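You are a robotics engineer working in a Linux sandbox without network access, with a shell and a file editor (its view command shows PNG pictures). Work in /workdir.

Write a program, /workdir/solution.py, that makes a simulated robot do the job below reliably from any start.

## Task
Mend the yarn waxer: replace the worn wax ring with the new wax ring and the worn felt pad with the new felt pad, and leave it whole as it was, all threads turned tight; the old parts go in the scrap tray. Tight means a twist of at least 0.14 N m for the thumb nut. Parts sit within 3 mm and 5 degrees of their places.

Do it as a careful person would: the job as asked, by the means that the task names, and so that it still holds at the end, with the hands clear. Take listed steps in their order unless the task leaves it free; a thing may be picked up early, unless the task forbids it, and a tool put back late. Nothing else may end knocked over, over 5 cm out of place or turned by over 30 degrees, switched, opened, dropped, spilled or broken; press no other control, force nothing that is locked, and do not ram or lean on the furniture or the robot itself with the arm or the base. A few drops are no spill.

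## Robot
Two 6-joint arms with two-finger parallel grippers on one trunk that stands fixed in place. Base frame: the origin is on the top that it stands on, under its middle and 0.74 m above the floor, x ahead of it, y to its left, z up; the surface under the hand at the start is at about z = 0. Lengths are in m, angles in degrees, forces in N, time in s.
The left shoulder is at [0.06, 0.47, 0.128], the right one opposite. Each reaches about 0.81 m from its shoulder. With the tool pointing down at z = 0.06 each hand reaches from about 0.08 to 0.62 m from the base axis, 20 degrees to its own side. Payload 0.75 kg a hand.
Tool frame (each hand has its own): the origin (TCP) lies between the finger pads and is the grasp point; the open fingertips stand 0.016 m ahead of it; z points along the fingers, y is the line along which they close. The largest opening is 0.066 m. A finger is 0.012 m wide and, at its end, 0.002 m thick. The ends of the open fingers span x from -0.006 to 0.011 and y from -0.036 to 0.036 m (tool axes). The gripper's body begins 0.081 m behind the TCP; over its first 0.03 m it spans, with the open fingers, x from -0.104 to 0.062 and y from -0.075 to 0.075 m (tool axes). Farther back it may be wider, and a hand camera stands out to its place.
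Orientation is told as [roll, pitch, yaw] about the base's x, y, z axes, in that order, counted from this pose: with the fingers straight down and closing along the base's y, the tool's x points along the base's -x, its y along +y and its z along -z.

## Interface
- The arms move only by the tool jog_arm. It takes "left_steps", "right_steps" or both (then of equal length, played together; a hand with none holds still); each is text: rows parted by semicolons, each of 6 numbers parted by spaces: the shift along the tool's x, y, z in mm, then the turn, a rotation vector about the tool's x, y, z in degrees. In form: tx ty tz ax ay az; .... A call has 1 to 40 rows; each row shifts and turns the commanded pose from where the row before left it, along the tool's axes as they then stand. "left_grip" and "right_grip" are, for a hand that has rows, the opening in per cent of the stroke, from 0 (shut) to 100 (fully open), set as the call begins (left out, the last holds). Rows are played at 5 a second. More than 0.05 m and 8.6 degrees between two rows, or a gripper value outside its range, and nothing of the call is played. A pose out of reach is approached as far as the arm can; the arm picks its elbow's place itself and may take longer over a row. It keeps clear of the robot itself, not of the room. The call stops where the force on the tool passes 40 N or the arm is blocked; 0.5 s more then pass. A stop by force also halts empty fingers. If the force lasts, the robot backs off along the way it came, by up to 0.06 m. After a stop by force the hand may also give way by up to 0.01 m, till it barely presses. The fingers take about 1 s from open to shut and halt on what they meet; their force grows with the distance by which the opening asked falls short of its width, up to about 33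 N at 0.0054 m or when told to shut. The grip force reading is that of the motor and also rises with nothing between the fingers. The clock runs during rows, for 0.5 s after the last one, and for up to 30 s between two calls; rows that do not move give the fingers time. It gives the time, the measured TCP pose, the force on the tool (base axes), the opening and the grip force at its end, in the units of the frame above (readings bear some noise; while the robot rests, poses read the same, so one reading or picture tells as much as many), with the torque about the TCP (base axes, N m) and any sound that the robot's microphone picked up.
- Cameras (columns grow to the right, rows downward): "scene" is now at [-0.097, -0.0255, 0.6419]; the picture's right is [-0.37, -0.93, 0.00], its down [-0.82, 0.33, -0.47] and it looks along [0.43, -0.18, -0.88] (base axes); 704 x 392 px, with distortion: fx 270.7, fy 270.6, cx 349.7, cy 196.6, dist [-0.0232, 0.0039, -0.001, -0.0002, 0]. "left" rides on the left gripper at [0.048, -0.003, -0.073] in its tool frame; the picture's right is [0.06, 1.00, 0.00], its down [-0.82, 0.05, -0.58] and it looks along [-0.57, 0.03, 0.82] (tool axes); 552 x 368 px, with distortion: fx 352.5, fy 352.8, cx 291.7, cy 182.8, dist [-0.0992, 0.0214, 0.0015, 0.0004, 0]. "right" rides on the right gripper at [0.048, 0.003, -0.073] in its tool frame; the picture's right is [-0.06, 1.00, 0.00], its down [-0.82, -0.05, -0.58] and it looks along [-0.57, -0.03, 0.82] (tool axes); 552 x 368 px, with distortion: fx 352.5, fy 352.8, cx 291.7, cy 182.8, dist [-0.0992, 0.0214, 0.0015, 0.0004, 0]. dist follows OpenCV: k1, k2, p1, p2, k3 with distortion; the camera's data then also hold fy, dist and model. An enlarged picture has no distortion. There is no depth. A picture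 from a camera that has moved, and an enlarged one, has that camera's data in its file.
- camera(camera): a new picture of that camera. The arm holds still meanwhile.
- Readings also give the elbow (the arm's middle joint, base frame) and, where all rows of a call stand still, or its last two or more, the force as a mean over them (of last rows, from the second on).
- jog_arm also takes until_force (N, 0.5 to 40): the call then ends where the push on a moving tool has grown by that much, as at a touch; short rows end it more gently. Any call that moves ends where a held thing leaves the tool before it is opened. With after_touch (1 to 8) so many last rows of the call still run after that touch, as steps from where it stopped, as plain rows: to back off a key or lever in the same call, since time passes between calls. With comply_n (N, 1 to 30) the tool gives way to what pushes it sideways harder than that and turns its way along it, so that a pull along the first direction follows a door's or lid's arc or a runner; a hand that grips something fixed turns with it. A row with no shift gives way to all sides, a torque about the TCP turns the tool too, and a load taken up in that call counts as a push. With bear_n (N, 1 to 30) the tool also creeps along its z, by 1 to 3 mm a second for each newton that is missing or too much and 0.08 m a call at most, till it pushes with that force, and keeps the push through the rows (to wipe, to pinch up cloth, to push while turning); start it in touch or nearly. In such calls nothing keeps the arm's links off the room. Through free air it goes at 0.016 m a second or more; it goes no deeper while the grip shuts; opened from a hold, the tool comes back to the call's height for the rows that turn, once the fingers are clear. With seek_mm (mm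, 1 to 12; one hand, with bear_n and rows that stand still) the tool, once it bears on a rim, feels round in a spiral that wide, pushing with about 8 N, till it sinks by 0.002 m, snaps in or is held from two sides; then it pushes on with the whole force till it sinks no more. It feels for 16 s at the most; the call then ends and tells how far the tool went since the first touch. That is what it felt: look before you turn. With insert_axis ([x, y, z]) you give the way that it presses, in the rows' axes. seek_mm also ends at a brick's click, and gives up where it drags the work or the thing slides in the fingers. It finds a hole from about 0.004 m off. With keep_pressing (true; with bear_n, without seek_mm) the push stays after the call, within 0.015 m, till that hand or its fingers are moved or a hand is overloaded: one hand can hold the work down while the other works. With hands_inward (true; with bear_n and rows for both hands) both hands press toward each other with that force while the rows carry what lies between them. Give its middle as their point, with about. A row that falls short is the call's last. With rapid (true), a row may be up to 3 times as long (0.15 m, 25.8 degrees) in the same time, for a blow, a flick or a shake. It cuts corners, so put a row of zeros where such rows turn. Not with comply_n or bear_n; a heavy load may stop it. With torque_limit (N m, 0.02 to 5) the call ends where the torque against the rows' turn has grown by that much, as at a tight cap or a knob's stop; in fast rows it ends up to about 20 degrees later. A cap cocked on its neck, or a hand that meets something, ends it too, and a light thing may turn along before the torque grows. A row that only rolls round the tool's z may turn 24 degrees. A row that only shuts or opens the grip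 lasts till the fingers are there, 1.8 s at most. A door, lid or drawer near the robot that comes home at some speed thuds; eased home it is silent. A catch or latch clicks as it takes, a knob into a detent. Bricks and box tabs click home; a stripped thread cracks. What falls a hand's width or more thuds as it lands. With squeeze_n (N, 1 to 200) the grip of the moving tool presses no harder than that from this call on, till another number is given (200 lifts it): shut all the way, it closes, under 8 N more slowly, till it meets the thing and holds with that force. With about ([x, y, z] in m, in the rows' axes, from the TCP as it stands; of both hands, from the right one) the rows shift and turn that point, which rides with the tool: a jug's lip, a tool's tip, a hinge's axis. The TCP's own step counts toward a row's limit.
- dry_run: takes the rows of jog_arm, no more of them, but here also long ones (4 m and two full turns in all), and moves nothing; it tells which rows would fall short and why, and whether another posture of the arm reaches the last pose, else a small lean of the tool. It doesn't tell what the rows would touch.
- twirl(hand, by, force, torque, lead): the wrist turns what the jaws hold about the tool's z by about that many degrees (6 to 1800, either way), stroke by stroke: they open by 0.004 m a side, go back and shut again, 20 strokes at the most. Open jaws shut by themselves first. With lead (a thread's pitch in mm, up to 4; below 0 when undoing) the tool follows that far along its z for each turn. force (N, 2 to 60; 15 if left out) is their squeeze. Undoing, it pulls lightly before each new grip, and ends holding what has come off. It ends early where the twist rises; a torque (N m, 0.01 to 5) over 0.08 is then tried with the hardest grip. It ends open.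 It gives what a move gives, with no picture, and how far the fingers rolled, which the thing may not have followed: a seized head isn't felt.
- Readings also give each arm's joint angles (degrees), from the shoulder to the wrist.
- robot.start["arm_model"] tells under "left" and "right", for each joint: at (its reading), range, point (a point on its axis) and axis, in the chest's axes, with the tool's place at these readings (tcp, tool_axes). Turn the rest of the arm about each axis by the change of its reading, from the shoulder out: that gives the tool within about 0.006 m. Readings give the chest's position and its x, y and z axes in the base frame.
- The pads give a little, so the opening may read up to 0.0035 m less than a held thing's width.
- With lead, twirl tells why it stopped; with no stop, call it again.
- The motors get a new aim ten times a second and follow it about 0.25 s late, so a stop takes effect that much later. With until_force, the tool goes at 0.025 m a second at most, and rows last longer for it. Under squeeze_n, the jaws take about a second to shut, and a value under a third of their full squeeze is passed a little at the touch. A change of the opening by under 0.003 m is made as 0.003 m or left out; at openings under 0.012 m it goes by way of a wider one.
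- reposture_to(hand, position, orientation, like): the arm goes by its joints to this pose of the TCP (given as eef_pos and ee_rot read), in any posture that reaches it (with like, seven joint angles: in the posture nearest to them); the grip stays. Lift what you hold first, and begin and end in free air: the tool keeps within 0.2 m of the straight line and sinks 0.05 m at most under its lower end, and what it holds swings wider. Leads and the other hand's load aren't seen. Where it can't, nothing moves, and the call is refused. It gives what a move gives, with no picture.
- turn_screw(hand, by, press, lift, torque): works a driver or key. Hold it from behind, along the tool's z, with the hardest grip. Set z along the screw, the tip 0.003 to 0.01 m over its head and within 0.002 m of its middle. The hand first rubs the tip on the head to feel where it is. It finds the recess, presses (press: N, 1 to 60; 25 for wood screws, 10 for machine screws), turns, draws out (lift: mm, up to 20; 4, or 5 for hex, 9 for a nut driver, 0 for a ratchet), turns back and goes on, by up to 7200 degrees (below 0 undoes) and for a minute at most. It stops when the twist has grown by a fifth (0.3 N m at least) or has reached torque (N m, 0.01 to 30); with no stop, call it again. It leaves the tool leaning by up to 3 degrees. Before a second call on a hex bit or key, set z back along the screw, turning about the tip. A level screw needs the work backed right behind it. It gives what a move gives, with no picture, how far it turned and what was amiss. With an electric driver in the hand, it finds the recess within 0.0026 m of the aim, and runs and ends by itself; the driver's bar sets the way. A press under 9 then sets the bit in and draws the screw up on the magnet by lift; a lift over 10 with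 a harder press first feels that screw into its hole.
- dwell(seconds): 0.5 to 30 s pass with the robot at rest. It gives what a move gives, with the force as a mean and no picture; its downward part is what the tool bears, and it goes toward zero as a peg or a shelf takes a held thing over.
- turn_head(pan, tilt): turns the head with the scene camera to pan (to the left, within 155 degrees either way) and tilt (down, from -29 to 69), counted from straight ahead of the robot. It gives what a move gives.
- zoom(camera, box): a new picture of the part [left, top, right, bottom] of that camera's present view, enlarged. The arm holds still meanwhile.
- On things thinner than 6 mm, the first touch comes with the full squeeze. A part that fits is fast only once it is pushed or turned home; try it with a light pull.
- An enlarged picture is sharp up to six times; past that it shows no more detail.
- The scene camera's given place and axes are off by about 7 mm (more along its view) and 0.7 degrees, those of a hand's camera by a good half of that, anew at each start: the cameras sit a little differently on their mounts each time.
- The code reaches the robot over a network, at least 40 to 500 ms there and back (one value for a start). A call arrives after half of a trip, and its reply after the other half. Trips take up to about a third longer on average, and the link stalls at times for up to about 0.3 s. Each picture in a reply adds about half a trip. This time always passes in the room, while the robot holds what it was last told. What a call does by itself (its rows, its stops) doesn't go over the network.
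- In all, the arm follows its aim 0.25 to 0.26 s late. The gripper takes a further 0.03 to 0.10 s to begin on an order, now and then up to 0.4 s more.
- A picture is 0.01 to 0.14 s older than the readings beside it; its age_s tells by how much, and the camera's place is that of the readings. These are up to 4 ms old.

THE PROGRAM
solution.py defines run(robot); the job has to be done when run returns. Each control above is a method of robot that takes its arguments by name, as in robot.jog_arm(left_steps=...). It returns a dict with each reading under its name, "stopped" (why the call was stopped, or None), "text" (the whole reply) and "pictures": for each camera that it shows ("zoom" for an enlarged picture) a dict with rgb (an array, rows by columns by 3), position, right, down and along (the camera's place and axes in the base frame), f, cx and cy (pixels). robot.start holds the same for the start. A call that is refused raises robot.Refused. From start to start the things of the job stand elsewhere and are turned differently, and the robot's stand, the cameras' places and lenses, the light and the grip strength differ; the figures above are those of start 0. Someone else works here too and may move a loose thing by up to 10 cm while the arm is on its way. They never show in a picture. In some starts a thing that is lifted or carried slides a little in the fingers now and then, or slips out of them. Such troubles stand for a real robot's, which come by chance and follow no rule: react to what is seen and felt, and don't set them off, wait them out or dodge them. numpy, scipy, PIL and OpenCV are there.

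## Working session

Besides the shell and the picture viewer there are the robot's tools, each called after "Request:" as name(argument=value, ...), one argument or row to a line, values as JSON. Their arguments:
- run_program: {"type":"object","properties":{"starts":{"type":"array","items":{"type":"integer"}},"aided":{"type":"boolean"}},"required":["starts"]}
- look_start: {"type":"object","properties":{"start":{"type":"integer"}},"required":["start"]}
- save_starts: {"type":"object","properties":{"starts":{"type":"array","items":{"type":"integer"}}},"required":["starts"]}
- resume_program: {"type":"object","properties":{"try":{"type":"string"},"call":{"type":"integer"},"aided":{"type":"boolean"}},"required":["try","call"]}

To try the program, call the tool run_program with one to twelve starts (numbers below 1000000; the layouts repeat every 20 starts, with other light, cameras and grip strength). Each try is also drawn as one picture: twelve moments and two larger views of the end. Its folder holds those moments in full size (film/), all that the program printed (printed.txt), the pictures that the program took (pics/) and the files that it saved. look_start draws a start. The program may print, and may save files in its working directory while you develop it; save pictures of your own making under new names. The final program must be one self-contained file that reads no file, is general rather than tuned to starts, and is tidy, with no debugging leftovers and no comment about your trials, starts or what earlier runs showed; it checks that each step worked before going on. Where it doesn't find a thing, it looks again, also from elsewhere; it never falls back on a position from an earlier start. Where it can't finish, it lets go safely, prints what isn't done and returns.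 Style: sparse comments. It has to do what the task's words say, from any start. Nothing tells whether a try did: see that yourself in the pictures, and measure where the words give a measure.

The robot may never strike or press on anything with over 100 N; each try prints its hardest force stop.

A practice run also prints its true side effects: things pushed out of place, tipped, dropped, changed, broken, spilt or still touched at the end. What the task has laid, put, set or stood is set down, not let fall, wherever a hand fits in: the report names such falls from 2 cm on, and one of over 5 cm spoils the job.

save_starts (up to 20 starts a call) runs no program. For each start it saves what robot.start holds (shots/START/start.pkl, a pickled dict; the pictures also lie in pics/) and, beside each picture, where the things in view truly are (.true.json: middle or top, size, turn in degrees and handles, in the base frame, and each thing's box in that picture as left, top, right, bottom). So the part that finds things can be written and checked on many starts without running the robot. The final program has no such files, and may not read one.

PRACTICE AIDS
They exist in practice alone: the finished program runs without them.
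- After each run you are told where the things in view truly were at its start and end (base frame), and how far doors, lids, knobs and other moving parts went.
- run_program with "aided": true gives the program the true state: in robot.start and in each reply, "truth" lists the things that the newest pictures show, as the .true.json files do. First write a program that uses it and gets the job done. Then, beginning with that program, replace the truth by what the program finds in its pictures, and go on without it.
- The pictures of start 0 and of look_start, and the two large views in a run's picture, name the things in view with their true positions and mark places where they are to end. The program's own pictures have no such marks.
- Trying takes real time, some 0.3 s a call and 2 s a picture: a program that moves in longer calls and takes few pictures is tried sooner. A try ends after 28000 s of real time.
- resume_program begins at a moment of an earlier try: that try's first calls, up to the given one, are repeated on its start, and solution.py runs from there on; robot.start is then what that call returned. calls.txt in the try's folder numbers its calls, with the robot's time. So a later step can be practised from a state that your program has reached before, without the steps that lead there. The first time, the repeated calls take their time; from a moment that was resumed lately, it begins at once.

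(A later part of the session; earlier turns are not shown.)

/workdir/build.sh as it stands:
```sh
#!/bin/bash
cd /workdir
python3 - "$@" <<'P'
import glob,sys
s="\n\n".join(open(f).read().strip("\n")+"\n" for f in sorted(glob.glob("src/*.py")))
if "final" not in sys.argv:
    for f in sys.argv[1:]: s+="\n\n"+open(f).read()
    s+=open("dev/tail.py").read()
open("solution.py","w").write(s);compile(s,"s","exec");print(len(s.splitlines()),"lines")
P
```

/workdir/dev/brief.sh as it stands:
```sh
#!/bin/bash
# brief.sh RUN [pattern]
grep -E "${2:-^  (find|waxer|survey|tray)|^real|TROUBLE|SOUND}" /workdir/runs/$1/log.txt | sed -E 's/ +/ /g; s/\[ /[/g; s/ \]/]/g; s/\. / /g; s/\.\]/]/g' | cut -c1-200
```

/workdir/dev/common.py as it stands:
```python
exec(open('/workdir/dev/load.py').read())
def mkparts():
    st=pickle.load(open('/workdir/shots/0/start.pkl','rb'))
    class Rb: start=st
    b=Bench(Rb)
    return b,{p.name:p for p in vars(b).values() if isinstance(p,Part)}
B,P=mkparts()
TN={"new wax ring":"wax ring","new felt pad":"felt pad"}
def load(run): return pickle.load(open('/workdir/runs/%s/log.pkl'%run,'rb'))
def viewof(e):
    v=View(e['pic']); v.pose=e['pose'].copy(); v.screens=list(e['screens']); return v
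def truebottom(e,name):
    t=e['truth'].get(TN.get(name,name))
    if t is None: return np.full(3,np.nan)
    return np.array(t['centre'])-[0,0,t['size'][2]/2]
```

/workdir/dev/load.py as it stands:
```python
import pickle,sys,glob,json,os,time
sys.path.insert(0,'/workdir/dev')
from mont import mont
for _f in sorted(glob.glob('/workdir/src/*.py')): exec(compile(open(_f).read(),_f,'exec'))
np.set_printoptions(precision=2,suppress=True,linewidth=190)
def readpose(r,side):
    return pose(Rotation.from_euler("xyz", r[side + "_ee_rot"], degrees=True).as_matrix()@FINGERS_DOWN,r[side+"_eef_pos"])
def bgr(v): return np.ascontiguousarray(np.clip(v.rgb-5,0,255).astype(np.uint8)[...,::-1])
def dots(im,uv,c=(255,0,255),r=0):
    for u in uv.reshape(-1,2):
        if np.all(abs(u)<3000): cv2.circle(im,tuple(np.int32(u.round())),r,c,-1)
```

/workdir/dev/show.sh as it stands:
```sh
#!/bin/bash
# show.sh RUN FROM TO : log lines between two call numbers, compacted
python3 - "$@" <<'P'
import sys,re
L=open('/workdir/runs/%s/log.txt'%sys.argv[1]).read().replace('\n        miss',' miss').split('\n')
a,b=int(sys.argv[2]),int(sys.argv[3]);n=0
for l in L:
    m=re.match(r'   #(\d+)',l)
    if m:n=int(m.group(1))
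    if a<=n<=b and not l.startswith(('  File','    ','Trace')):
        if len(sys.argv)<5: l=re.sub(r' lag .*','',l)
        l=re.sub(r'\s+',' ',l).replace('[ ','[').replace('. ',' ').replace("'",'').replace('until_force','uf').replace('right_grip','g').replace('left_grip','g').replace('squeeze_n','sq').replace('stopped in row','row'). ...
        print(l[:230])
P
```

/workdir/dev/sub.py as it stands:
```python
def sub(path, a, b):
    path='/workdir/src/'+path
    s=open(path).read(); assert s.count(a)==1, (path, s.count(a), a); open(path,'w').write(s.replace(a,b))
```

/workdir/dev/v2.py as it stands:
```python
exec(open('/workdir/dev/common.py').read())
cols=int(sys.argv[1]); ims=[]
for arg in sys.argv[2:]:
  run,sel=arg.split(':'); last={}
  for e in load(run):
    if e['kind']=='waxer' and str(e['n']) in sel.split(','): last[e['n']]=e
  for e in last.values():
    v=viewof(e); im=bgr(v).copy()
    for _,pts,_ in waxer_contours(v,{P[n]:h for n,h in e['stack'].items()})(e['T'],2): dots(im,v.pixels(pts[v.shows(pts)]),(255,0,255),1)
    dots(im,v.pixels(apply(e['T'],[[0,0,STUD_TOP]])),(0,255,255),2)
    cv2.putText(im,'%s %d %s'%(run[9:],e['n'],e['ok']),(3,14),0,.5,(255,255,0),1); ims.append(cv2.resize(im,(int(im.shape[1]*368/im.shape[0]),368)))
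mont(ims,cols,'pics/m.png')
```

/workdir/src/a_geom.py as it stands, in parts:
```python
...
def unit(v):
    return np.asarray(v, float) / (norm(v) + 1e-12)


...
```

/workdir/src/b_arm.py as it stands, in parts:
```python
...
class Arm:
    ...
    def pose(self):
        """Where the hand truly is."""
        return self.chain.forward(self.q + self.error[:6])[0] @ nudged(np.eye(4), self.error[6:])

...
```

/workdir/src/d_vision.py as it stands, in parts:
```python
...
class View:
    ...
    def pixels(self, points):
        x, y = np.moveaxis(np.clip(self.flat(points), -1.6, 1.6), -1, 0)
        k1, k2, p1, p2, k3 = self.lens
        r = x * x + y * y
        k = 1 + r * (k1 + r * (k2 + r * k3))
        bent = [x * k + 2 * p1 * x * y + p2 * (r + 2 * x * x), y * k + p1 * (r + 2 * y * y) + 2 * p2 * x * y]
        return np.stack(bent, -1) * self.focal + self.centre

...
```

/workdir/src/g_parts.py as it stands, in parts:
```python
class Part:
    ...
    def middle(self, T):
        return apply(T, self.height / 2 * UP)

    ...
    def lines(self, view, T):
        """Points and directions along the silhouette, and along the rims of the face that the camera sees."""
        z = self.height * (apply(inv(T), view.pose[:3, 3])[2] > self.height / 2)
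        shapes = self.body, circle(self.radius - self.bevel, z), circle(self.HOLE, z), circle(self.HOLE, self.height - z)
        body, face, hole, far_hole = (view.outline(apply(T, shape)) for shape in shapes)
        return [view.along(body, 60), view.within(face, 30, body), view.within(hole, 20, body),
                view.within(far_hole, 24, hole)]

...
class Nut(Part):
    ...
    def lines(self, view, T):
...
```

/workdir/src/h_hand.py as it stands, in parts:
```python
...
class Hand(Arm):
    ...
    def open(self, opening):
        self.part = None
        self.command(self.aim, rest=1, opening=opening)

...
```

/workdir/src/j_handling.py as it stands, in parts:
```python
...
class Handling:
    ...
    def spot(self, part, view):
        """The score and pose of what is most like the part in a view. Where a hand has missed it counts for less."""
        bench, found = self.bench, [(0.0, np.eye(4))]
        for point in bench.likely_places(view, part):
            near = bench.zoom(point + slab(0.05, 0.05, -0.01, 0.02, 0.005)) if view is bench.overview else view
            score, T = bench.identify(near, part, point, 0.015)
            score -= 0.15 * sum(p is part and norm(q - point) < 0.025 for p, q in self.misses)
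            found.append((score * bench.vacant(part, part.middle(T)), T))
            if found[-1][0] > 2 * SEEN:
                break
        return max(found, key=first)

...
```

```bash
cd /workdir && dev/brief.sh 041_start15 '^  (find|waxer|survey|tray)|^real|TROUBLE|^(look_for|pick|set_down|put_on)' | grep -v 'measure_hold.* 15 score' | cut -c1-150 | head -90; grep -n "squeeze_n" runs/041_start15/log.txt | sed -E 's/ +/ /g' | cut -c1-170
```

```text
 waxer[8] True rough [177.9 -176.4 0] tilt 0.00 -true [-8.1 -1.4]
 survey True [225 -457.5] [215 105]
 waxer[10] True [172.8 -178.7 -0] tilt 0.00 -true [-13.2 -3.7]
 waxer[13] True [184 -178.3 0] tilt 0.00 -true [-2 -3.3]
 waxer[16] True rough [183.6 -178 0] tilt 0.00 -true [-2.4 -3]
 survey True [232.5 -460] [217.5 105]
look_for new wax ring (after #16)
 find[16] find_on_spindle new wax ring 21 score -0.00 at [183.4 -177.9 39.8] moved [-0.3 0.1 -4.2] tilt 0 -true [127.3 -119.9 39.8]
 find[17] identify new wax ring 3 score 1.10 at [53 -62.6 -0.7] moved [-2.2 0.2 -0.7] tilt 0 -true [-3 -4.6 -0.7]
 find[17] identify new wax ring 66 score 1.10 at [53.1 -62.6 -1.1] moved [-2.1 -2.5 -7.3] tilt 0 -true [-2.9 -4.7 -1.1]
look_for new felt pad (after #17)
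 find[16] find_on_spindle new felt pad 13 score -0.01 at [183.7 -178 74.8] moved [0 0 5.8] tilt 0 -true [-58.3 -255 62.3]
 find[18] identify new felt pad 3 score 0.89 at [238.6 73.9 9.5] moved [-0.9 -0.9 -2.5] tilt 1 -true [-3.5 -3.1 -3]
 find[18] identify new felt pad 66 score 1.17 at [242.7 74.9 2.6] moved [3.2 -1.4 -8.6] tilt 6 -true [0.2 -2.2 -9.9]
look_for porcelain disc (after #18)
 find[16] find_on_spindle porcelain disc 16 score 0.04 at [183.6 -177.8 58] moved [-0 0.2 -2] tilt 0 -true [-48.4 129.2 57.5]
 find[19] identify porcelain disc 3 score 0.86 at [231.4 -310.2 -1.1] moved [1.4 -1.4 -1.1] tilt 0 -true [-0.6 -3.2 -1.6]
 find[19] identify porcelain disc 66 score 0.87 at [235.2 -314 -8.8] moved [5.2 -6.7 -16.6] tilt 4 -true [3 -6.7 -9.3]
look_for brass weight (after #19)
 find[16] find_on_spindle brass weight 10 score -0.01 at [183.6 -178.1 105.1] moved [-0.1 -0.1 27.1] tilt 0 -true [-88.5 87.9 105.1]
 find[20] identify brass weight 3 score 1.09 at [272.8 -270.2 -4.1] moved [2.8 -1.5 -4.1] tilt 0 -true [0.7 -4.2 -4.1]
 find[20] identify brass weight 66 score 1.10 at [272.5 -270 -3.5] moved [2.5 -4 -9] tilt 0 -true [0.4 -3.9 -3.5]
look_for thumb nut (after #20)
 find[16] find_on_spindle thumb nut 4 score -0.01 at [183.6 -177.8 99.5] moved [-0.1 0.2 3.5] tilt 0 -true [121.5 -9.8 99]
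 find[21] identify thumb nut 3 score 0.82 at [59.6 -172.2 1.5] moved [1.1 -0.3 1.5] tilt 0 -true [-2.4 -4.2 1]
 find[21] identify thumb nut 67 score 0.82 at [59.3 -171.9 2.7] moved [0.7 -3.2 -0] tilt 0 -true [-2.7 -3.9 2.2]
look_for worn wax ring (after #21)
 find[16] find_on_spindle worn wax ring 21 score -0.00 at [183.4 -177.9 39.8] moved [-0.3 0.1 -4.2] tilt 0 -true [-43.7 256.1 35.8]
 find[22] identify worn wax ring 3 score 0.07 at [598.8 13.1 -5.5] moved [2.8 -1 -5.5] tilt 0 -true [371.8 447.1 -9.5]
 find[22] identify worn wax ring 66 score 0.25 at [589.8 10.2 14.3] moved [-6.3 -6.6 8.2] tilt 89 -true [362.9 436.2 2.5]
 find[23] identify worn wax ring 3 score 0.50 at [227.1 -436.7 5] moved [-2.3 1 1] tilt 0 -true [0.1 -2.7 1]
 find[23] identify worn wax ring 66 score 0.27 at [234.2 -446.3 9.9] moved [4.8 -11.3 1.7] tilt 90 -true [2.4 -5.9 -2.2]
 find[24] identify worn wax ring 3 score 0.01 at [595.4 219 -4.7] moved [3.8 -0.4 -4.7] tilt 0 -true [368.4 653 -8.7]
 find[24] identify worn wax ring 66 score 0.11 at [588.2 217 12.1] moved [-3.4 -5.2 6] tilt 42 -true [366.6 651.1 6.1]
 find[25] identify worn wax ring 3 score 0.00 at [595.9 239.4 -5.2] moved [1.6 -14.4 -5.2] tilt 0 -true [368.9 673.4 -9.2]
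 find[25] identify worn wax ring 66 score 0.06 at [583 264.6 16.5] moved [-11.3 8.1 10.4] tilt 41 -true [361.3 698.7 10.5]
 find[26] identify worn wax ring 3 score 0.00 at [596.5 105.7 0.4] moved [3.7 -15.3 0.4] tilt 0 -true [369.5 539.7 -3.6]
 find[26] identify worn wax ring 66 score 0.10 at [588.4 106.7 12.8] moved [-4.5 -17.1 6.6] tilt 41 -true [366.7 540.7 6.8]
 waxer[29] False 
 waxer[29] False rough
 find[29] identify worn wax ring 3 score 0.81 at [225.7 -439.8 4] moved [0.5 0.1 -0] tilt 1 -true [-1.4 -5.7 -0]
 find[29] identify worn wax ring 66 score 0.82 at [226.2 -440.4 3.3] moved [1.1 -3.3 -4.8] tilt 4 -true [-1.2 -6.1 -0.7]
look_for worn felt pad (after #29)
 find[16] find_on_spindle worn felt pad 13 score -0.01 at [183.7 -178 74.8] moved [0 0 5.8] tilt 0 -true [-56.3 303 70.3]
 find[30] identify worn felt pad 3 score 0.00 at [225 -462.5 -2.5] moved [-15 19.9 -6.5] tilt 0 -true [-15 18.5 -7]
 find[30] identify worn felt pad 66 score 0.00 at [239.9 -480.9 7.3] moved [0 0 0] tilt 20 -true [-0.1 -1.4 2.5]
 find[31] identify worn felt pad 6 score 0.11 at [206.5 -540.9 -0.9] moved [-5.6 1.8 -0.9] tilt 0 -true [-33.5 -59.9 -5.4]
 find[31] identify worn felt pad 66 score 0.21 at [207.4 -539.6 9.6] moved [-4.7 1.5 4.3] tilt 40 -true [-32.3 -61.5 4]
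 find[32] identify worn felt pad 6 score 0.01 at [223.3 -548.9 -5.7] moved [-16.8 2.7 -5.7] tilt 0 -true [-16.7 -67.9 -10.2]
 find[32] identify worn felt pad 66 score 0.01 at [225.9 -550.5 5] moved [-14.3 -0.4 -0.2] tilt 43 -true [-12.8 -72.3 -0.7]
 find[33] identify worn felt pad 6 score 0.03 at [179.3 -414.7 -6.2] moved [1.3 -4.7 -6.2] tilt 0 -true [-60.7 66.3 -10.7]
 find[33] identify worn felt pad 66 score 0.16 at [173.3 -420.4 19.8] moved [-4.7 -12 12.5] tilt 92 -true [-71.1 60 10.6]
 find[34] identify worn felt pad 6 score 0.02 at [270.2 -398.2 -5.5] moved [2.9 -7.2 -5.5] tilt 0 -true [30.2 82.8 -10]
 find[34] identify worn felt pad 66 score 0.11 at [268 -396.1 22.5] moved [0.7 -6.7 15.2] tilt 65 -true [32.1 85 15.4]
 waxer[37] True [184 -178.2 -0] tilt 0.00 -true [-2 -3.2]
 find[37] find_on_spindle worn felt pad 13 score 0.01 at [183.4 -177.9 93.6] moved [-0.6 0.3 24.6] tilt 0 -true [-56.6 303.1 89.1]
 find[37] identify worn felt pad 6 score 0.21 at [279.7 -20.2 4.7] moved [2.7 3.5 4.7] tilt 0 -true [39.7 460.8 0.2]
 find[37] identify worn felt pad 66 score 0.76 at [289.4 -23.6 13.5] moved [12.5 -1.4 8.3] tilt 35 -true [49.7 460 8.2]
 find[37] identify worn felt pad 6 score 0.15 at [119.7 1.7 2.8] moved [1.9 -8.5 2.8] tilt 0 -true [-120.3 482.7 -1.7]
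 find[37] identify worn felt pad 66 score 0.75 at [121.9 4.7 7.2] moved [4.1 -7.1 1.9] tilt 35 -true [-117.8 488.2 1.9]
 find[37] identify worn felt pad 6 score 0.12 at [155.6 7.4 -4] moved [-1 18.5 -4] tilt 0 -true [-84.4 488.4 -8.5]
 find[37] identify worn felt pad 66 score 0.64 at [169.1 -0.3 6.9] moved [12.5 9.2 1.6] tilt 36 -true [-70.6 483.3 1.6]
 find[37] identify worn felt pad 6 score 0.12 at [193.8 -1.1 -1.1] moved [3.1 2.2 -1.1] tilt 0 -true [-46.2 479.9 -5.6]
 find[37] identify worn felt pad 66 score 0.64 at [173.4 0.4 6.1] moved [-17.4 2.1 0.8] tilt 35 -true [-66.3 484 0.8]
 find[37] identify worn felt pad 6 score 0.21 at [280.6 -27.5 9.4] moved [-23.5 -14.7 9.4] tilt 0 -true [40.6 453.6 4.9]
 find[37] identify worn felt pad 66 score 0.79 at [294.4 -16.3 8.2] moved [-9.7 -5 2.9] tilt 34 -true [54.7 467.2 2.9]
pick right new wax ring (after #37)
 find[40] identify new wax ring 3 score 0.75 at [55.1 -61 3.1] moved [2.1 1.6 3.1] tilt 0 -true [-0.9 -3.1 3.1]
 find[40] identify new wax ring 66 score 0.80 at [54.2 -60.1 2.4] moved [1.3 -0.2 -3.8] tilt 3 -true [-1.5 -2.5 2.4]
 find[42] measure new wax ring 1 score 0.74 at [54.7 -60.3 2.7] moved [-0.4 0.7 -0.4] tilt 1 -true [-1.4 -2.4 2.7]
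 find[48] measure_hold new wax ring 1 score 0.73 at [54.6 -62.4 21.7] moved [0.5 -0.4 -1.2] tilt 1 -true [-1.5 -2.5 2.7]
set_down right (after #48)
 find[52] measure_hold new wax ring 1 score 0.83 at [307.9 -175.6 37.7] moved [-0.1 -0.5 0.2] tilt 2 -true [0 -4.2 0.7]
pick right new wax ring (after #58)
 find[61] identify new wax ring 3 score 0.98 at [312 -177.4 -1.9] moved [-0.6 -0 -1.9] tilt 1 -true [-1 -4.5 -1.9]
 find[61] identify new wax ring 66 score 1.13 at [312.2 -177.1 -1.6] moved [-0.4 -2.4 -7.7] tilt 5 -true [-1 -4.8 -1.6]
 find[63] measure new wax ring 1 score 0.95 at [312 -177 -1.2] moved [-0 0.4 0.7] tilt 2 -true [-0.9 -4.2 -1.2]
 find[69] measure_hold new wax ring 1 score 0.98 at [311.7 -176.5 20] moved [0.2 -0.8 0.5] tilt 0 -true [-1.3 -4.5 -1]
put_on right (after #69)
 find[73] measure_hold new wax ring 1 score 0.94 at [184.1 -176.6 127.2] moved [-0 -0.1 0.2] tilt 0 -true [0.1 -4.6 0.2]
 waxer[73] True [184.9 -177.7 0] tilt 0.02 -true [-1.1 -2.7]
 waxer[88] True [184.2 -178.3 -0.1] tilt 0.02 -true [-1.8 -3.3]
 find[88] find_on_spindle new wax ring 21 score 0.68 at [184.1 -178.8 44.3] moved [-0.1 -0.4 0.4] tilt 1 -true [-1.9 -3.9 0.3]
pick right porcelain disc (after #88)
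 find[91] identify porcelain disc 3 score 1.09 at [231.1 -310 -1.8] moved [-0.4 0.2 -1.8] tilt 1 -true [-1 -3 -2.3]
 find[91] identify porcelain disc 66 score 1.16 at [231.4 -309.7 -2.3] moved [0 -1.1 -10.2] tilt 5 -true [-0.9 -2.9 -2.8]
 find[93] measure porcelain disc 1 score 1.06 at [231.1 -309.7 -1.5] moved [-0 0.3 0.3] tilt 1 -true [-1 -2.8 -2]
 find[99] measure_hold porcelain disc 1 score 0.94 at [233.6 -307.9 21.7] moved [-0.2 -0.3 -0.2] tilt 3 -true [-0.5 -3.1 -1.8]
put_on right (after #99)
 find[103] measure_hold porcelain disc 1 score 1.00 at [185.8 -178.3 125.5] moved [0 -0 0] tilt 1 -true [-1.2 -2.2 -1]
149: #46 r [0. 0. 0. 0. 0. 0.] {'squeeze_n': 16, 'right_grip': 0.0} p [ 64.5 -53.5 29.2] F [-0.5 -2.7 2. ] tz -0.02 w 36.6/14.0 
195: #67 r [0. 0. 0. 0. 0. 0.] {'squeeze_n': 16, 'right_grip': 0.0} p [ 308.5 -168.1 20.5] F [-3.7 -3.2 1.2] tz -0.08 w 36.6/14.1 
270: #97 r [0. 0. 0. 0. 0. 0.] {'squeeze_n': 16, 'right_grip': 0.0} p [ 232.1 -302.1 18.6] F [3.2 2.9 1.5] tz -0.01 w 45.9/13.7 
343: #126 l [0. 0. 0. 0. 0. 0.] {'squeeze_n': 1.8, 'left_grip': 0.0} p [240.7 66.5 26.3] F [-1. 1.9 1.8] tz -0.06 w 29.4/1.3 
397: #151 r [0. 0. 0. 0. 0. 0.] {'squeeze_n': 1.8, 'right_grip': 0.0} p [149.9 -12.6 21.6] F [1.3 1.6 3. ] tz 0.04 w 25.8/3.8 
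399: #153 r [0. 0. 0. 0. 0. 0.] {'squeeze_n': 2.07, 'right_grip': 0.0} p [149.3 -13.1 21.6] F [ 0. -3.1 3.5] tz 0.01 w 27.6/3.0 
```

```bash
cd /workdir && cat > /tmp/t5.py <<'E'
exec(open('/workdir/dev/common.py').read())
L=load('041_start15'); im=None
for e in L:
    if e['n']==37 and e['kind']=='part' and e['score']>.5:
        v=viewof(e); p=P[e['name']]
        if im is None: im=cv2.resize(bgr(v),None,fx=2,fy=2)
        for pts,_ in p.lines(v,e['fit']):
            if len(pts): dots(im,2*v.pixels(pts),(255,0,255),1)
cv2.imwrite('pics/m.png',im)
E
python3 /tmp/t5.py
```

```text
(no output)
```

View /workdir/pics/m.png

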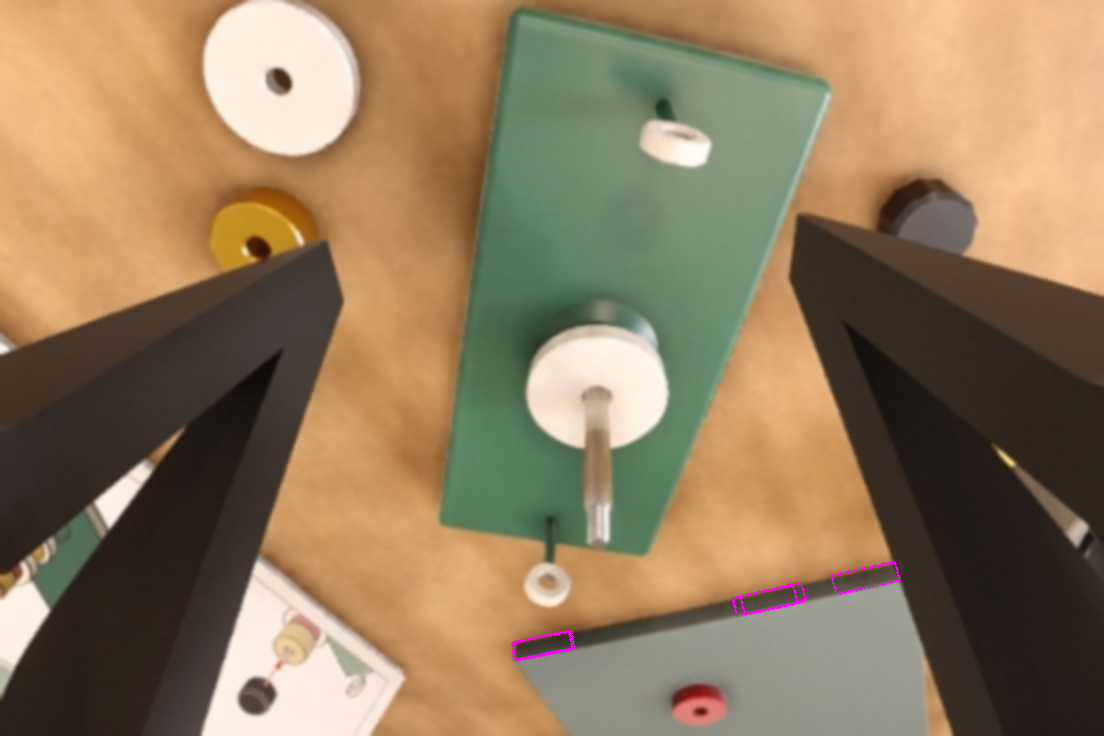

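```bash
cd /workdir && cat > /tmp/e.py <<'E'
exec(open('/workdir/dev/sub.py').read())
sub('j_handling.py', '''        """The score and pose of what is most like the part in a view. Where a hand has missed it counts for less."""
''', '''        """The score and pose of what is most like the part in a view.

        Places where a hand has missed it count for less, and so does a shape seen edge on, which any rim can mimic.
        """
''')
sub('j_handling.py', '''            found.append((score * bench.vacant''', '''            score -= max(0, 0.25 - abs(T[:3, 2] @ unit(part.middle(T) - near.pose[:3, 3])))
            found.append((score * bench.vacant''')
E
python3 /tmp/e.py && ./build.sh
```

```text
1735 lines
```

Request:
run_program(
  starts=[8,9,10,11,14,16,17,19],
  aided=true,
)

```text
start 8: the program ran to its end; ended at 89 s after 55 calls; force stops 0; side effects: none; picture: runs/042_start8/film.png
truly, at the start (base frame, m): yarn waxer middle [0.235, -0.049, 0.054], turned -72.0 degrees; porcelain disc middle [0.235, -0.049, 0.039], turned -72.0 degrees; wax ring middle [0.322, 0.202, 0.02], turned 91.0 degrees; porcelain disc middle [0.235, -0.049, 0.064], turned -72.0 degrees; felt pad middle [0.376, 0.202, 0.017], turned -30.0 degrees; brass weight middle [0.235, -0.049, 0.086], turned -72.0 degrees; thumb nut middle [0.235, -0.049, 0.105], turned -72.0 degrees; scrap tray top [0.361, -0.349, 0.004], turned -95.0 degrees; waxer parts board middle [0.337, 0.203, 0.006], turned -91.0 degrees; leaflet middle [0.588, -0.028, 0.133], turned -88.0 degrees; scrap tray middle [0.361, -0.349, 0.011], turned -95.0 degrees
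truly, at the end (base frame, m): yarn waxer middle [0.235, -0.049, 0.054], turned -72.0 degrees; porcelain disc middle [0.235, -0.049, 0.039], turned -72.0 degrees; wax ring middle [0.322, 0.202, 0.02], turned 91.0 degrees; porcelain disc middle [0.235, -0.049, 0.064], turned -72.0 degrees; felt pad middle [0.376, 0.202, 0.017], turned -30.0 degrees; brass weight middle [0.235, -0.049, 0.086], turned -72.0 degrees; thumb nut middle [0.235, -0.049, 0.105], turned -72.0 degrees; worn wax ring middle [0.235, -0.049, 0.052], turned -72.0 degrees; worn felt pad middle [0.235, -0.049, 0.073], turned -72.0 degrees; scrap tray top [0.361, -0.349, 0.004], turned -95.0 degrees; scrap tray middle [0.361, -0.349, 0.011], turned -95.0 degrees; waxer parts board middle [0.337, 0.203, 0.006], turned -91.0 degrees
Giving up: the waxer can't be made out from near
Not done: take off the thumb nut
Not done: take off the brass weight
Not done: take off the porcelain disc
Not done: put the worn felt pad in the scrap tray
Not done: put the worn wax ring in the scrap tray
Not done: put on the new wax ring
Not done: put on the porcelain disc
Not done: put on the new felt pad
Not done: put on the brass weight
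Not done: turn the thumb nut tight
Not done: see that the worn felt pad is still in the scrap tray
Not done: see that the worn wax ring is still in the scrap tray

start 9: the program ran to its end; ended at 853 s after 531 calls; force stops 0; side effects: none; picture: runs/042_start9/film.png
truly, at the start (base frame, m): yarn waxer middle [0.345, -0.089, 0.054], turned -81.0 degrees; porcelain disc middle [0.345, -0.089, 0.039], turned -81.0 degrees; wax ring middle [0.207, 0.18, 0.02], turned -176.0 degrees; porcelain disc middle [0.345, -0.089, 0.064], turned -81.0 degrees; felt pad middle [0.315, 0.181, 0.017], turned 137.0 degrees; brass weight middle [0.345, -0.089, 0.086], turned -81.0 degrees; thumb nut middle [0.345, -0.089, 0.105], turned -81.0 degrees; worn wax ring middle [0.345, -0.089, 0.052], turned -81.0 degrees; worn felt pad middle [0.345, -0.089, 0.073], turned -81.0 degrees; scrap tray top [0.263, -0.303, 0.004], turned -84.0 degrees; waxer parts board middle [0.279, 0.212, 0.006], turned -97.0 degrees; leaflet middle [0.551, -0.144, 0.133], turned -92.0 degrees; scrap tray middle [0.263, -0.303, 0.011], turned -84.0 degrees
truly, at the end (base frame, m): yarn waxer middle [0.345, -0.09, 0.054], turned -81.0 degrees; porcelain disc middle [0.345, -0.09, 0.039], turned -83.0 degrees; wax ring middle [0.345, -0.089, 0.052], turned 130.0 degrees; porcelain disc middle [0.345, -0.089, 0.064], turned -83.0 degrees; felt pad middle [0.345, -0.089, 0.073], turned 73.0 degrees; brass weight middle [0.345, -0.09, 0.086], turned -81.0 degrees; thumb nut middle [0.345, -0.09, 0.105], turned -145.0 degrees; worn wax ring middle [0.268, -0.328, 0.012], turned -75.0 degrees; worn felt pad middle [0.28, -0.291, 0.009], turned -87.0 degrees; scrap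 tray top [0.262, -0.301, 0.004], turned -84.0 degrees; scrap tray middle [0.262, -0.301, 0.011], turned -84.0 degrees; waxer parts board middle [0.279, 0.212, 0.006], turned -97.0 degrees; leaflet middle [0.551, -0.144, 0.133], turned -92.0 degrees

start 10: the program ran to its end; ended at 811 s after 542 calls; force stops 0; side effects: none; picture: runs/042_start10/film.png
truly, at the start (base frame, m): yarn waxer middle [0.197, -0.051, 0.054], turned -41.0 degrees; porcelain disc middle [0.197, -0.051, 0.039], turned -41.0 degrees; wax ring middle [0.228, 0.192, 0.02], turned 177.0 degrees; porcelain disc middle [0.197, -0.051, 0.064], turned -41.0 degrees; felt pad middle [0.406, 0.189, 0.017], turned 130.0 degrees; brass weight middle [0.197, -0.051, 0.086], turned -41.0 degrees; thumb nut middle [0.197, -0.051, 0.105], turned -41.0 degrees; scrap tray top [0.346, -0.301, 0.004], turned -70.0 degrees; scrap tray middle [0.346, -0.301, 0.011], turned -70.0 degrees; leaflet middle [0.595, 0.088, 0.133], turned -93.0 degrees; waxer parts board middle [0.332, 0.267, 0.006], turned -91.0 degrees
truly, at the end (base frame, m): yarn waxer middle [0.197, -0.051, 0.054], turned -42.0 degrees; porcelain disc middle [0.197, -0.051, 0.039], turned -41.0 degrees; porcelain disc middle [0.197, -0.051, 0.064], turned -40.0 degrees; felt pad middle [0.197, -0.051, 0.073], turned -176.0 degrees; brass weight middle [0.197, -0.051, 0.086], turned -41.0 degrees; thumb nut middle [0.197, -0.051, 0.105], turned 71.0 degrees; worn wax ring middle [0.351, -0.319, 0.012], turned -33.0 degrees; worn felt pad middle [0.356, -0.284, 0.009], turned -80.0 degrees; scrap tray top [0.341, -0.296, 0.004], turned -70.0 degrees; scrap tray middle [0.341, -0.296, 0.011], turned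 -70.0 degrees; waxer parts board middle [0.332, 0.267, 0.006], turned -91.0 degrees
Trouble: the new felt pad slipped out of the fingers
Trouble: the new felt pad slipped out of the fingers

start 11: the program ran to its end; ended at 772 s after 517 calls; force stops 0; side effects: none; picture: runs/042_start11/film.png
truly, at the start (base frame, m): yarn waxer middle [0.337, -0.121, 0.054], turned -79.0 degrees; porcelain disc middle [0.337, -0.121, 0.039], turned -79.0 degrees; wax ring middle [0.293, 0.199, 0.02], turned -111.0 degrees; porcelain disc middle [0.337, -0.121, 0.064], turned -79.0 degrees; felt pad middle [0.379, 0.242, 0.017], turned 165.0 degrees; brass weight middle [0.337, -0.121, 0.086], turned -79.0 degrees; thumb nut middle [0.337, -0.121, 0.105], turned -79.0 degrees; worn wax ring middle [0.337, -0.121, 0.052], turned -79.0 degrees; worn felt pad middle [0.337, -0.121, 0.073], turned -79.0 degrees; scrap tray top [0.309, -0.368, 0.004], turned -86.0 degrees; leaflet middle [0.556, -0.193, 0.133], turned -81.0 degrees; scrap tray middle [0.309, -0.368, 0.011], turned -86.0 degrees; waxer parts board middle [0.332, 0.202, 0.006], turned -76.0 degrees
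truly, at the end (base frame, m): yarn waxer middle [0.336, -0.122, 0.054], turned -79.0 degrees; porcelain disc middle [0.336, -0.122, 0.039], turned -79.0 degrees; wax ring middle [0.336, -0.122, 0.052], turned -175.0 degrees; porcelain disc middle [0.336, -0.122, 0.064], turned -80.0 degrees; felt pad middle [0.337, -0.122, 0.073], turned 108.0 degrees; brass weight middle [0.336, -0.122, 0.086], turned -78.0 degrees; thumb nut middle [0.336, -0.122, 0.105], turned 25.0 degrees; worn wax ring middle [0.279, -0.386, 0.012], turned -119.0 degrees; worn felt pad middle [0.331, -0.367, 0.009], turned -114.0 degrees; scrap tray top [0.31, -0.372, 0.004], turned -86.0 degrees; scrap tray middle [0.31, -0.372, 0.011], turned -86.0 degrees; waxer parts board middle [0.332, 0.202, 0.006], turned -76.0 degrees; leaflet middle [0.556, -0.193, 0.133], turned -81.0 degrees
Trouble: the new felt pad slipped out of the fingers

start 14: the program ran to its end; ended at 1093 s after 579 calls; force stops 0; side effects: none; picture: runs/042_start14/film.png
truly, at the start (base frame, m): yarn waxer middle [0.177, -0.093, 0.054], turned -60.0 degrees; porcelain disc middle [0.177, -0.093, 0.039], turned -60.0 degrees; wax ring middle [0.171, 0.152, 0.02], turned -25.0 degrees; porcelain disc middle [0.177, -0.093, 0.064], turned -60.0 degrees; felt pad middle [0.252, 0.131, 0.017], turned -95.0 degrees; brass weight middle [0.177, -0.093, 0.086], turned -60.0 degrees; thumb nut middle [0.177, -0.093, 0.105], turned -60.0 degrees; scrap tray top [0.253, -0.38, 0.004], turned -92.0 degrees; scrap tray middle [0.253, -0.38, 0.011], turned -92.0 degrees; leaflet middle [0.501, -0.112, 0.133], turned -88.0 degrees; waxer parts board middle [0.23, 0.17, 0.006], turned -101.0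 degrees
truly, at the end (base frame, m): yarn waxer middle [0.177, -0.093, 0.054], turned -60.0 degrees; porcelain disc middle [0.176, -0.093, 0.039], turned -60.0 degrees; wax ring middle [0.176, -0.093, 0.052], turned 0.0 degrees; porcelain disc middle [0.176, -0.093, 0.064], turned 15.0 degrees; felt pad middle [0.176, -0.093, 0.073], turned -87.0 degrees; brass weight middle [0.176, -0.093, 0.086], turned -59.0 degrees; thumb nut middle [0.177, -0.093, 0.105], turned 31.0 degrees; worn wax ring middle [0.249, -0.347, 0.012], turned -60.0 degrees; worn felt pad middle [0.23, -0.378, 0.009], turned 108.0 degrees; scrap tray top [0.251, -0.385, 0.004], turned -92.0 degrees; scrap tray middle [0.251, -0.385, 0.011], turned -92.0 degrees; waxer parts board middle [0.23, 0.17, 0.006], turned -101.0 degrees; leaflet middle [0.501, -0.112, 0.133], turned -88.0 degrees
Trouble: the porcelain disc slipped out of the fingers
Trouble: the worn felt pad isn't where it was
Trouble: the porcelain disc isn't where it was

start 16: the program ran to its end; ended at 873 s after 539 calls; force stops 0; side effects: none; picture: runs/042_start16/film.png
truly, at the start (base frame, m): yarn waxer middle [0.152, -0.166, 0.054], turned -49.0 degrees; porcelain disc middle [0.152, -0.166, 0.039], turned -49.0 degrees; wax ring middle [0.198, 0.061, 0.02], turned -143.0 degrees; porcelain disc middle [0.152, -0.166, 0.064], turned -49.0 degrees; felt pad middle [0.218, 0.138, 0.017], turned 62.0 degrees; brass weight middle [0.152, -0.166, 0.086], turned -49.0 degrees; thumb nut middle [0.152, -0.166, 0.105], turned -49.0 degrees; worn felt pad middle [0.152, -0.166, 0.073], turned -49.0 degrees; scrap tray top [0.274, -0.406, 0.004], turned -75.0 degrees; scrap tray middle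 [0.274, -0.406, 0.011], turned -75.0 degrees; leaflet middle [0.481, -0.124, 0.133], turned -92.0 degrees
truly, at the end (base frame, m): yarn waxer middle [0.152, -0.17, 0.054], turned -48.0 degrees; porcelain disc middle [0.152, -0.17, 0.039], turned -48.0 degrees; porcelain disc middle [0.151, -0.17, 0.064], turned -36.0 degrees; felt pad middle [0.152, -0.17, 0.073], turned -81.0 degrees; brass weight middle [0.152, -0.17, 0.086], turned -41.0 degrees; thumb nut middle [0.152, -0.17, 0.105], turned 24.0 degrees; worn wax ring middle [0.28, -0.433, 0.012], turned -164.0 degrees; worn felt pad middle [0.244, -0.41, 0.009], turned -101.0 degrees; scrap tray top [0.275, -0.41, 0.004], turned -75.0 degrees; scrap tray middle [0.275, -0.41, 0.011], turned -75.0 degrees; leaflet middle [0.481, -0.124, 0.133], turned -92.0 degrees; waxer parts board middle [0.245, 0.105, 0.006], turned -90.0 degrees
Trouble: the brass weight slipped out of the fingers

start 17: the program ran to its end; ended at 814 s after 533 calls; force stops 0; side effects: none; picture: runs/042_start17/film.png
truly, at the start (base frame, m): yarn waxer middle [0.183, -0.05, 0.054], turned -112.0 degrees; porcelain disc middle [0.183, -0.05, 0.039], turned -112.0 degrees; wax ring middle [0.279, 0.25, 0.02], turned 47.0 degrees; porcelain disc middle [0.183, -0.05, 0.064], turned -112.0 degrees; felt pad middle [0.234, 0.184, 0.017], turned -154.0 degrees; brass weight middle [0.183, -0.05, 0.086], turned -112.0 degrees; thumb nut middle [0.183, -0.05, 0.105], turned -112.0 degrees; scrap tray top [0.278, -0.347, 0.004], turned -76.0 degrees; scrap tray middle [0.278, -0.347, 0.011], turned -76.0 degrees; leaflet middle [0.546, -0.078, 0.133], turned -84.0 degrees; waxer parts board middle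 [0.297, 0.227, 0.006], turned -93.0 degrees
truly, at the end (base frame, m): yarn waxer middle [0.182, -0.05, 0.054], turned -112.0 degrees; porcelain disc middle [0.182, -0.05, 0.039], turned -112.0 degrees; porcelain disc middle [0.182, -0.05, 0.064], turned -114.0 degrees; felt pad middle [0.183, -0.05, 0.073], turned -129.0 degrees; brass weight middle [0.182, -0.05, 0.086], turned -114.0 degrees; thumb nut middle [0.182, -0.05, 0.105], turned 151.0 degrees; worn wax ring middle [0.262, -0.303, 0.012], turned -83.0 degrees; worn felt pad middle [0.291, -0.347, 0.009], turned -159.0 degrees; scrap tray top [0.274, -0.342, 0.004], turned -75.0 degrees; scrap tray middle [0.274, -0.342, 0.011], turned -75.0 degrees; waxer parts board middle [0.297, 0.227, 0.006], turned -93.0 degrees
Trouble: the thumb nut isn't where it was

start 19: the program ran to its end; ended at 654 s after 430 calls; force stops 0; side effects: none; picture: runs/042_start19/film.png
truly, at the start (base frame, m): yarn waxer middle [0.191, -0.03, 0.054], turned -108.0 degrees; porcelain disc middle [0.191, -0.03, 0.039], turned -108.0 degrees; wax ring middle [0.361, 0.245, 0.02], turned 115.0 degrees; porcelain disc middle [0.191, -0.03, 0.064], turned -108.0 degrees; felt pad middle [0.259, 0.236, 0.017], turned -105.0 degrees; brass weight middle [0.191, -0.03, 0.086], turned -108.0 degrees; thumb nut middle [0.191, -0.03, 0.105], turned -108.0 degrees; scrap tray top [0.334, -0.295, 0.004], turned -97.0 degrees; leaflet middle [0.541, -0.103, 0.133], turned -88.0 degrees; scrap tray middle [0.334, -0.295, 0.011], turned -97.0 degrees; waxer parts board middle [0.294, 0.24, 0.006], turned -88.0 degrees
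truly, at the end (base frame, m): yarn waxer middle [0.195, -0.02, 0.054], turned -108.0 degrees; porcelain disc middle [0.195, -0.02, 0.04], turned -108.0 degrees; wax ring middle [0.196, -0.02, 0.052], turned -146.0 degrees; porcelain disc middle [0.195, -0.02, 0.065], turned -114.0 degrees; felt pad middle [0.196, -0.02, 0.074], turned -142.0 degrees; brass weight middle [0.284, -0.125, 0.008], turned -120.0 degrees; thumb nut middle [0.303, -0.075, 0.01], turned -62.0 degrees; worn wax ring middle [0.333, -0.265, 0.012], turned -119.0 degrees; worn felt pad middle [0.325, -0.317, 0.009], turned -135.0 degrees; scrap tray top [0.331, -0.291, 0.004], turned -97.0 degrees; scrap tray middle [0.331, -0.291, 0.011], turned -97.0 degrees; waxer parts board middle [0.294, 0.239, 0.006], turned -88.0 degrees
Trouble: the fingers missed the thumb nut
Trouble: the fingers missed the thumb nut
Trouble: the fingers missed the thumb nut
Trouble: the new felt pad isn't where it was
Trouble: the new felt pad can't be seen on the spindle
Trouble: the new felt pad can't be seen on the spindle
Trouble: the new felt pad can't be seen on the spindle
Trouble: the new felt pad can't be seen on the spindle
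Trouble: the new felt pad can't be seen on the spindle
Trouble: the new felt pad can't be seen on the spindle
Giving up: the new felt pad can't be brought to its place
Not done: put on the new felt pad
Not done: put on the brass weight
Not done: turn the thumb nut tight
Not done: see that the worn felt pad is still in the scrap tray
Not done: see that the worn wax ring is still in the scrap tray
```

```bash
cd /workdir && dev/show.sh 042_start8 0 22; python3 dev/v2.py 3 042_start8:8,10,14,16,18,20
```

```text
mend (after #0)
get_bearings (after #0)
 #1 r [8.3 -293.4 85.7 -0.8 -0.8 0.2] p [299.1 -469.5 209.1] F [4 1.1 2.9] tz 0.00 w 66.0/0.2 miss [-0.9 0.7 -0.9]
 #2 camera {camera: right}
 #3 l [32.1 344.5 30.9 0.9 -0.9 -0.2] p [298.4 469.2 209.4] F [3.8 0.3 2.9] tz 0.02 w 66.0/0.1 miss [-1.6 -0.6 -0.6]
 #4 camera {camera: left}
survey (after #4)
 #6 camera {camera: scene}
 #7 zoom {camera: scene, box: [148, 107, 562, 288]}
 #8 zoom {camera: scene, box: [301, 156, 410, 236]}
 waxer[8] True rough [241 -53 0.] tilt 0.00 -true [6 -4.]
 survey True [367.5 -352.5] [342.5 200 ]
look_at_waxer left back 0.11 (after #8)
 #9 l [-143.8 -379 50.7 -1.5 0.3 71.5] {g: 100.0} p [203.9 49.5 155.6] F [-2 5.4 -1.3] tz 0.01 w 66.0/0.1 miss [-1.1 -1.4 -3.4]
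 #10 camera {camera: left}
 waxer[10] True [242.1 -65.4 0 ] tilt 0.00 -true [7.1 -16.4]
look_at_waxer right back 0.11 (after #10)
 #11 l [178.9 364.2 -49.2 3.7 2.7 -71.8] p [291.8 470.9 207.9] F [-3.2 0.8 -3.1] tz 0.04 w 66.0/0.1 miss [-0.5 2.2 -0.6]
 #12 r [-65.2 299.4 50.8 0.7 -0.2 -66.3] {g: 100.0} p [200.1 -164.6 158 ] F [-2.1 -3.1 -1.6] tz -0.04 w 66.0/0.0 miss [3.1 1.1 -1 ]
 #13 camera {camera: right}
 waxer[13] False 
 waxer[13] False rough
survey (after #13)
 #14 r [96.2 -290.3 -50.5 -1.3 0.6 66.3] p [295.7 -468.7 205.4] F [-2.9 -0.1 -2.8] tz -0.02 w 66.0/0.0 miss [-4.3 1.5 -4.6]
 #15 zoom {camera: scene, box: [140, 107, 558, 290]}
 #16 zoom {camera: scene, box: [301, 155, 410, 235]}
 waxer[16] True rough [241.9 -65.3 0 ] tilt 0.00 -true [6.9 -16.3]
 survey True [365 -365.] [345 187.5]
 #17 r [-65 299.3 47.6 1.1 -0.7 -66.2] {g: 100.0} p [199.5 -163.6 162.3] F [-1.2 -3.1 -1.8] tz -0.03 w 66.0/0.0 miss [2.6 2 3.3]
 #18 camera {camera: right}
 waxer[18] False 
 waxer[18] False rough
 #19 r [1.8 -71.2 3.5 -1.7 -0.2 -39.3] {g: 100.0} p [269.6 -173.8 159.7] F [-2.4 -4 -1.8] tz 0.01 w 66.0/0.0 miss [-2.3 -2.7 0.7]
 #20 camera {camera: right}
 waxer[20] False 
 waxer[20] False rough
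TROUBLE the waxer cant be made out from near (after #20)
get_bearings (after #20)
 #21 r [200.9 -166.3 -51.3 1.1 -0.1 105.6] p [296.7 -472 203.4] F [-0.6 0.2 -2.5] tz 0.02 w 66.0/0.0 miss [-3.3 -1.8 -6.6]
 #22 camera {camera: right}
```

View /workdir/pics/m.png

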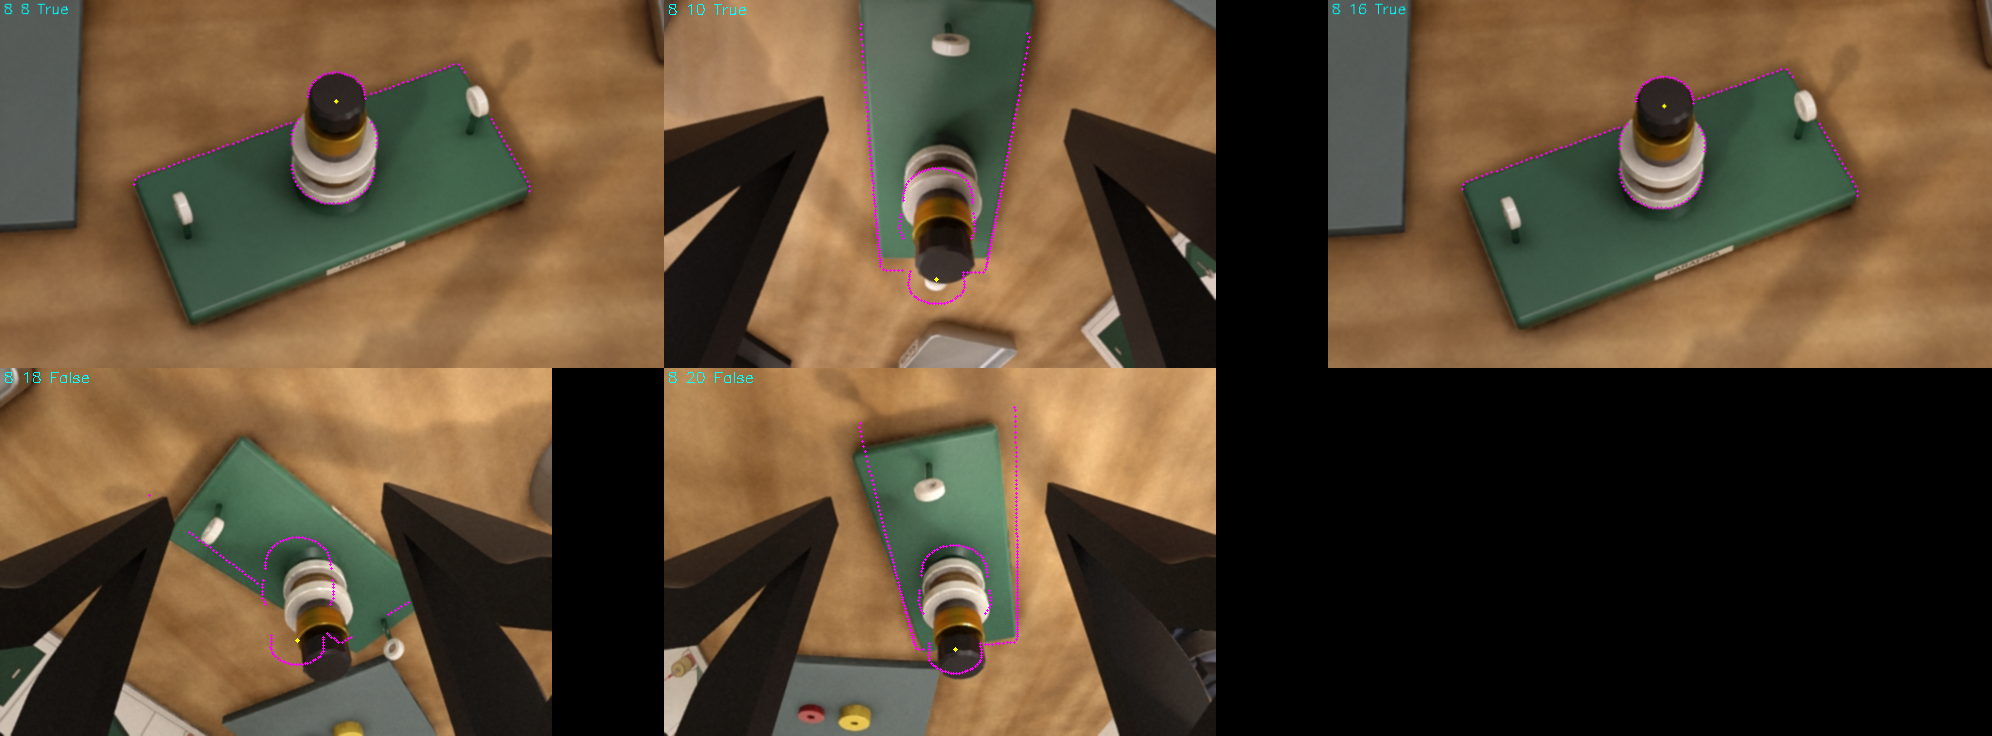

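```bash
cd /workdir && ls runs/042_start8/pics | head -14; cat runs/042_start8/pics/002*.json; head -12 runs/042_start8/calls.txt | cut -c1-150; ls shots | head -30
```

```text
000_left.json
000_left.png
000_right.json
000_right.png
000_scene.json
000_scene.png
002_right.json
002_right.png
005_left.json
005_left.png
007_scene.json
007_scene.png
008_zoom.json
008_zoom.png
{"position": [0.2506, -0.4664, 0.2825], "right": [0.0607, 0.9981, 0.0105], "down": [0.8175, -0.0557, 0.5732], "along": [0.5728, -0.0263, -0.8193], "f": 352.5, "cx": 291.7, "cy": 182.8, "fy": 352.8, "dist": [-0.0992, 0.0214, 0.0015, 0.0004, 0], "model": "radial", "age_s": 0.038}1 2.9 s jog_arm
2 3.0 s camera
3 6.1 s jog_arm
4 6.2 s camera
5 7.5 s turn_head
6 7.5 s camera
7 7.7 s zoom
8 8.4 s zoom
9 13.3 s jog_arm
10 13.4 s camera
11 17.2 s jog_arm
12 20.2 s jog_arm
0
1
10
11
12
13
14
15
16
17
18
19
2
3
4
5
6
7
8
9
```

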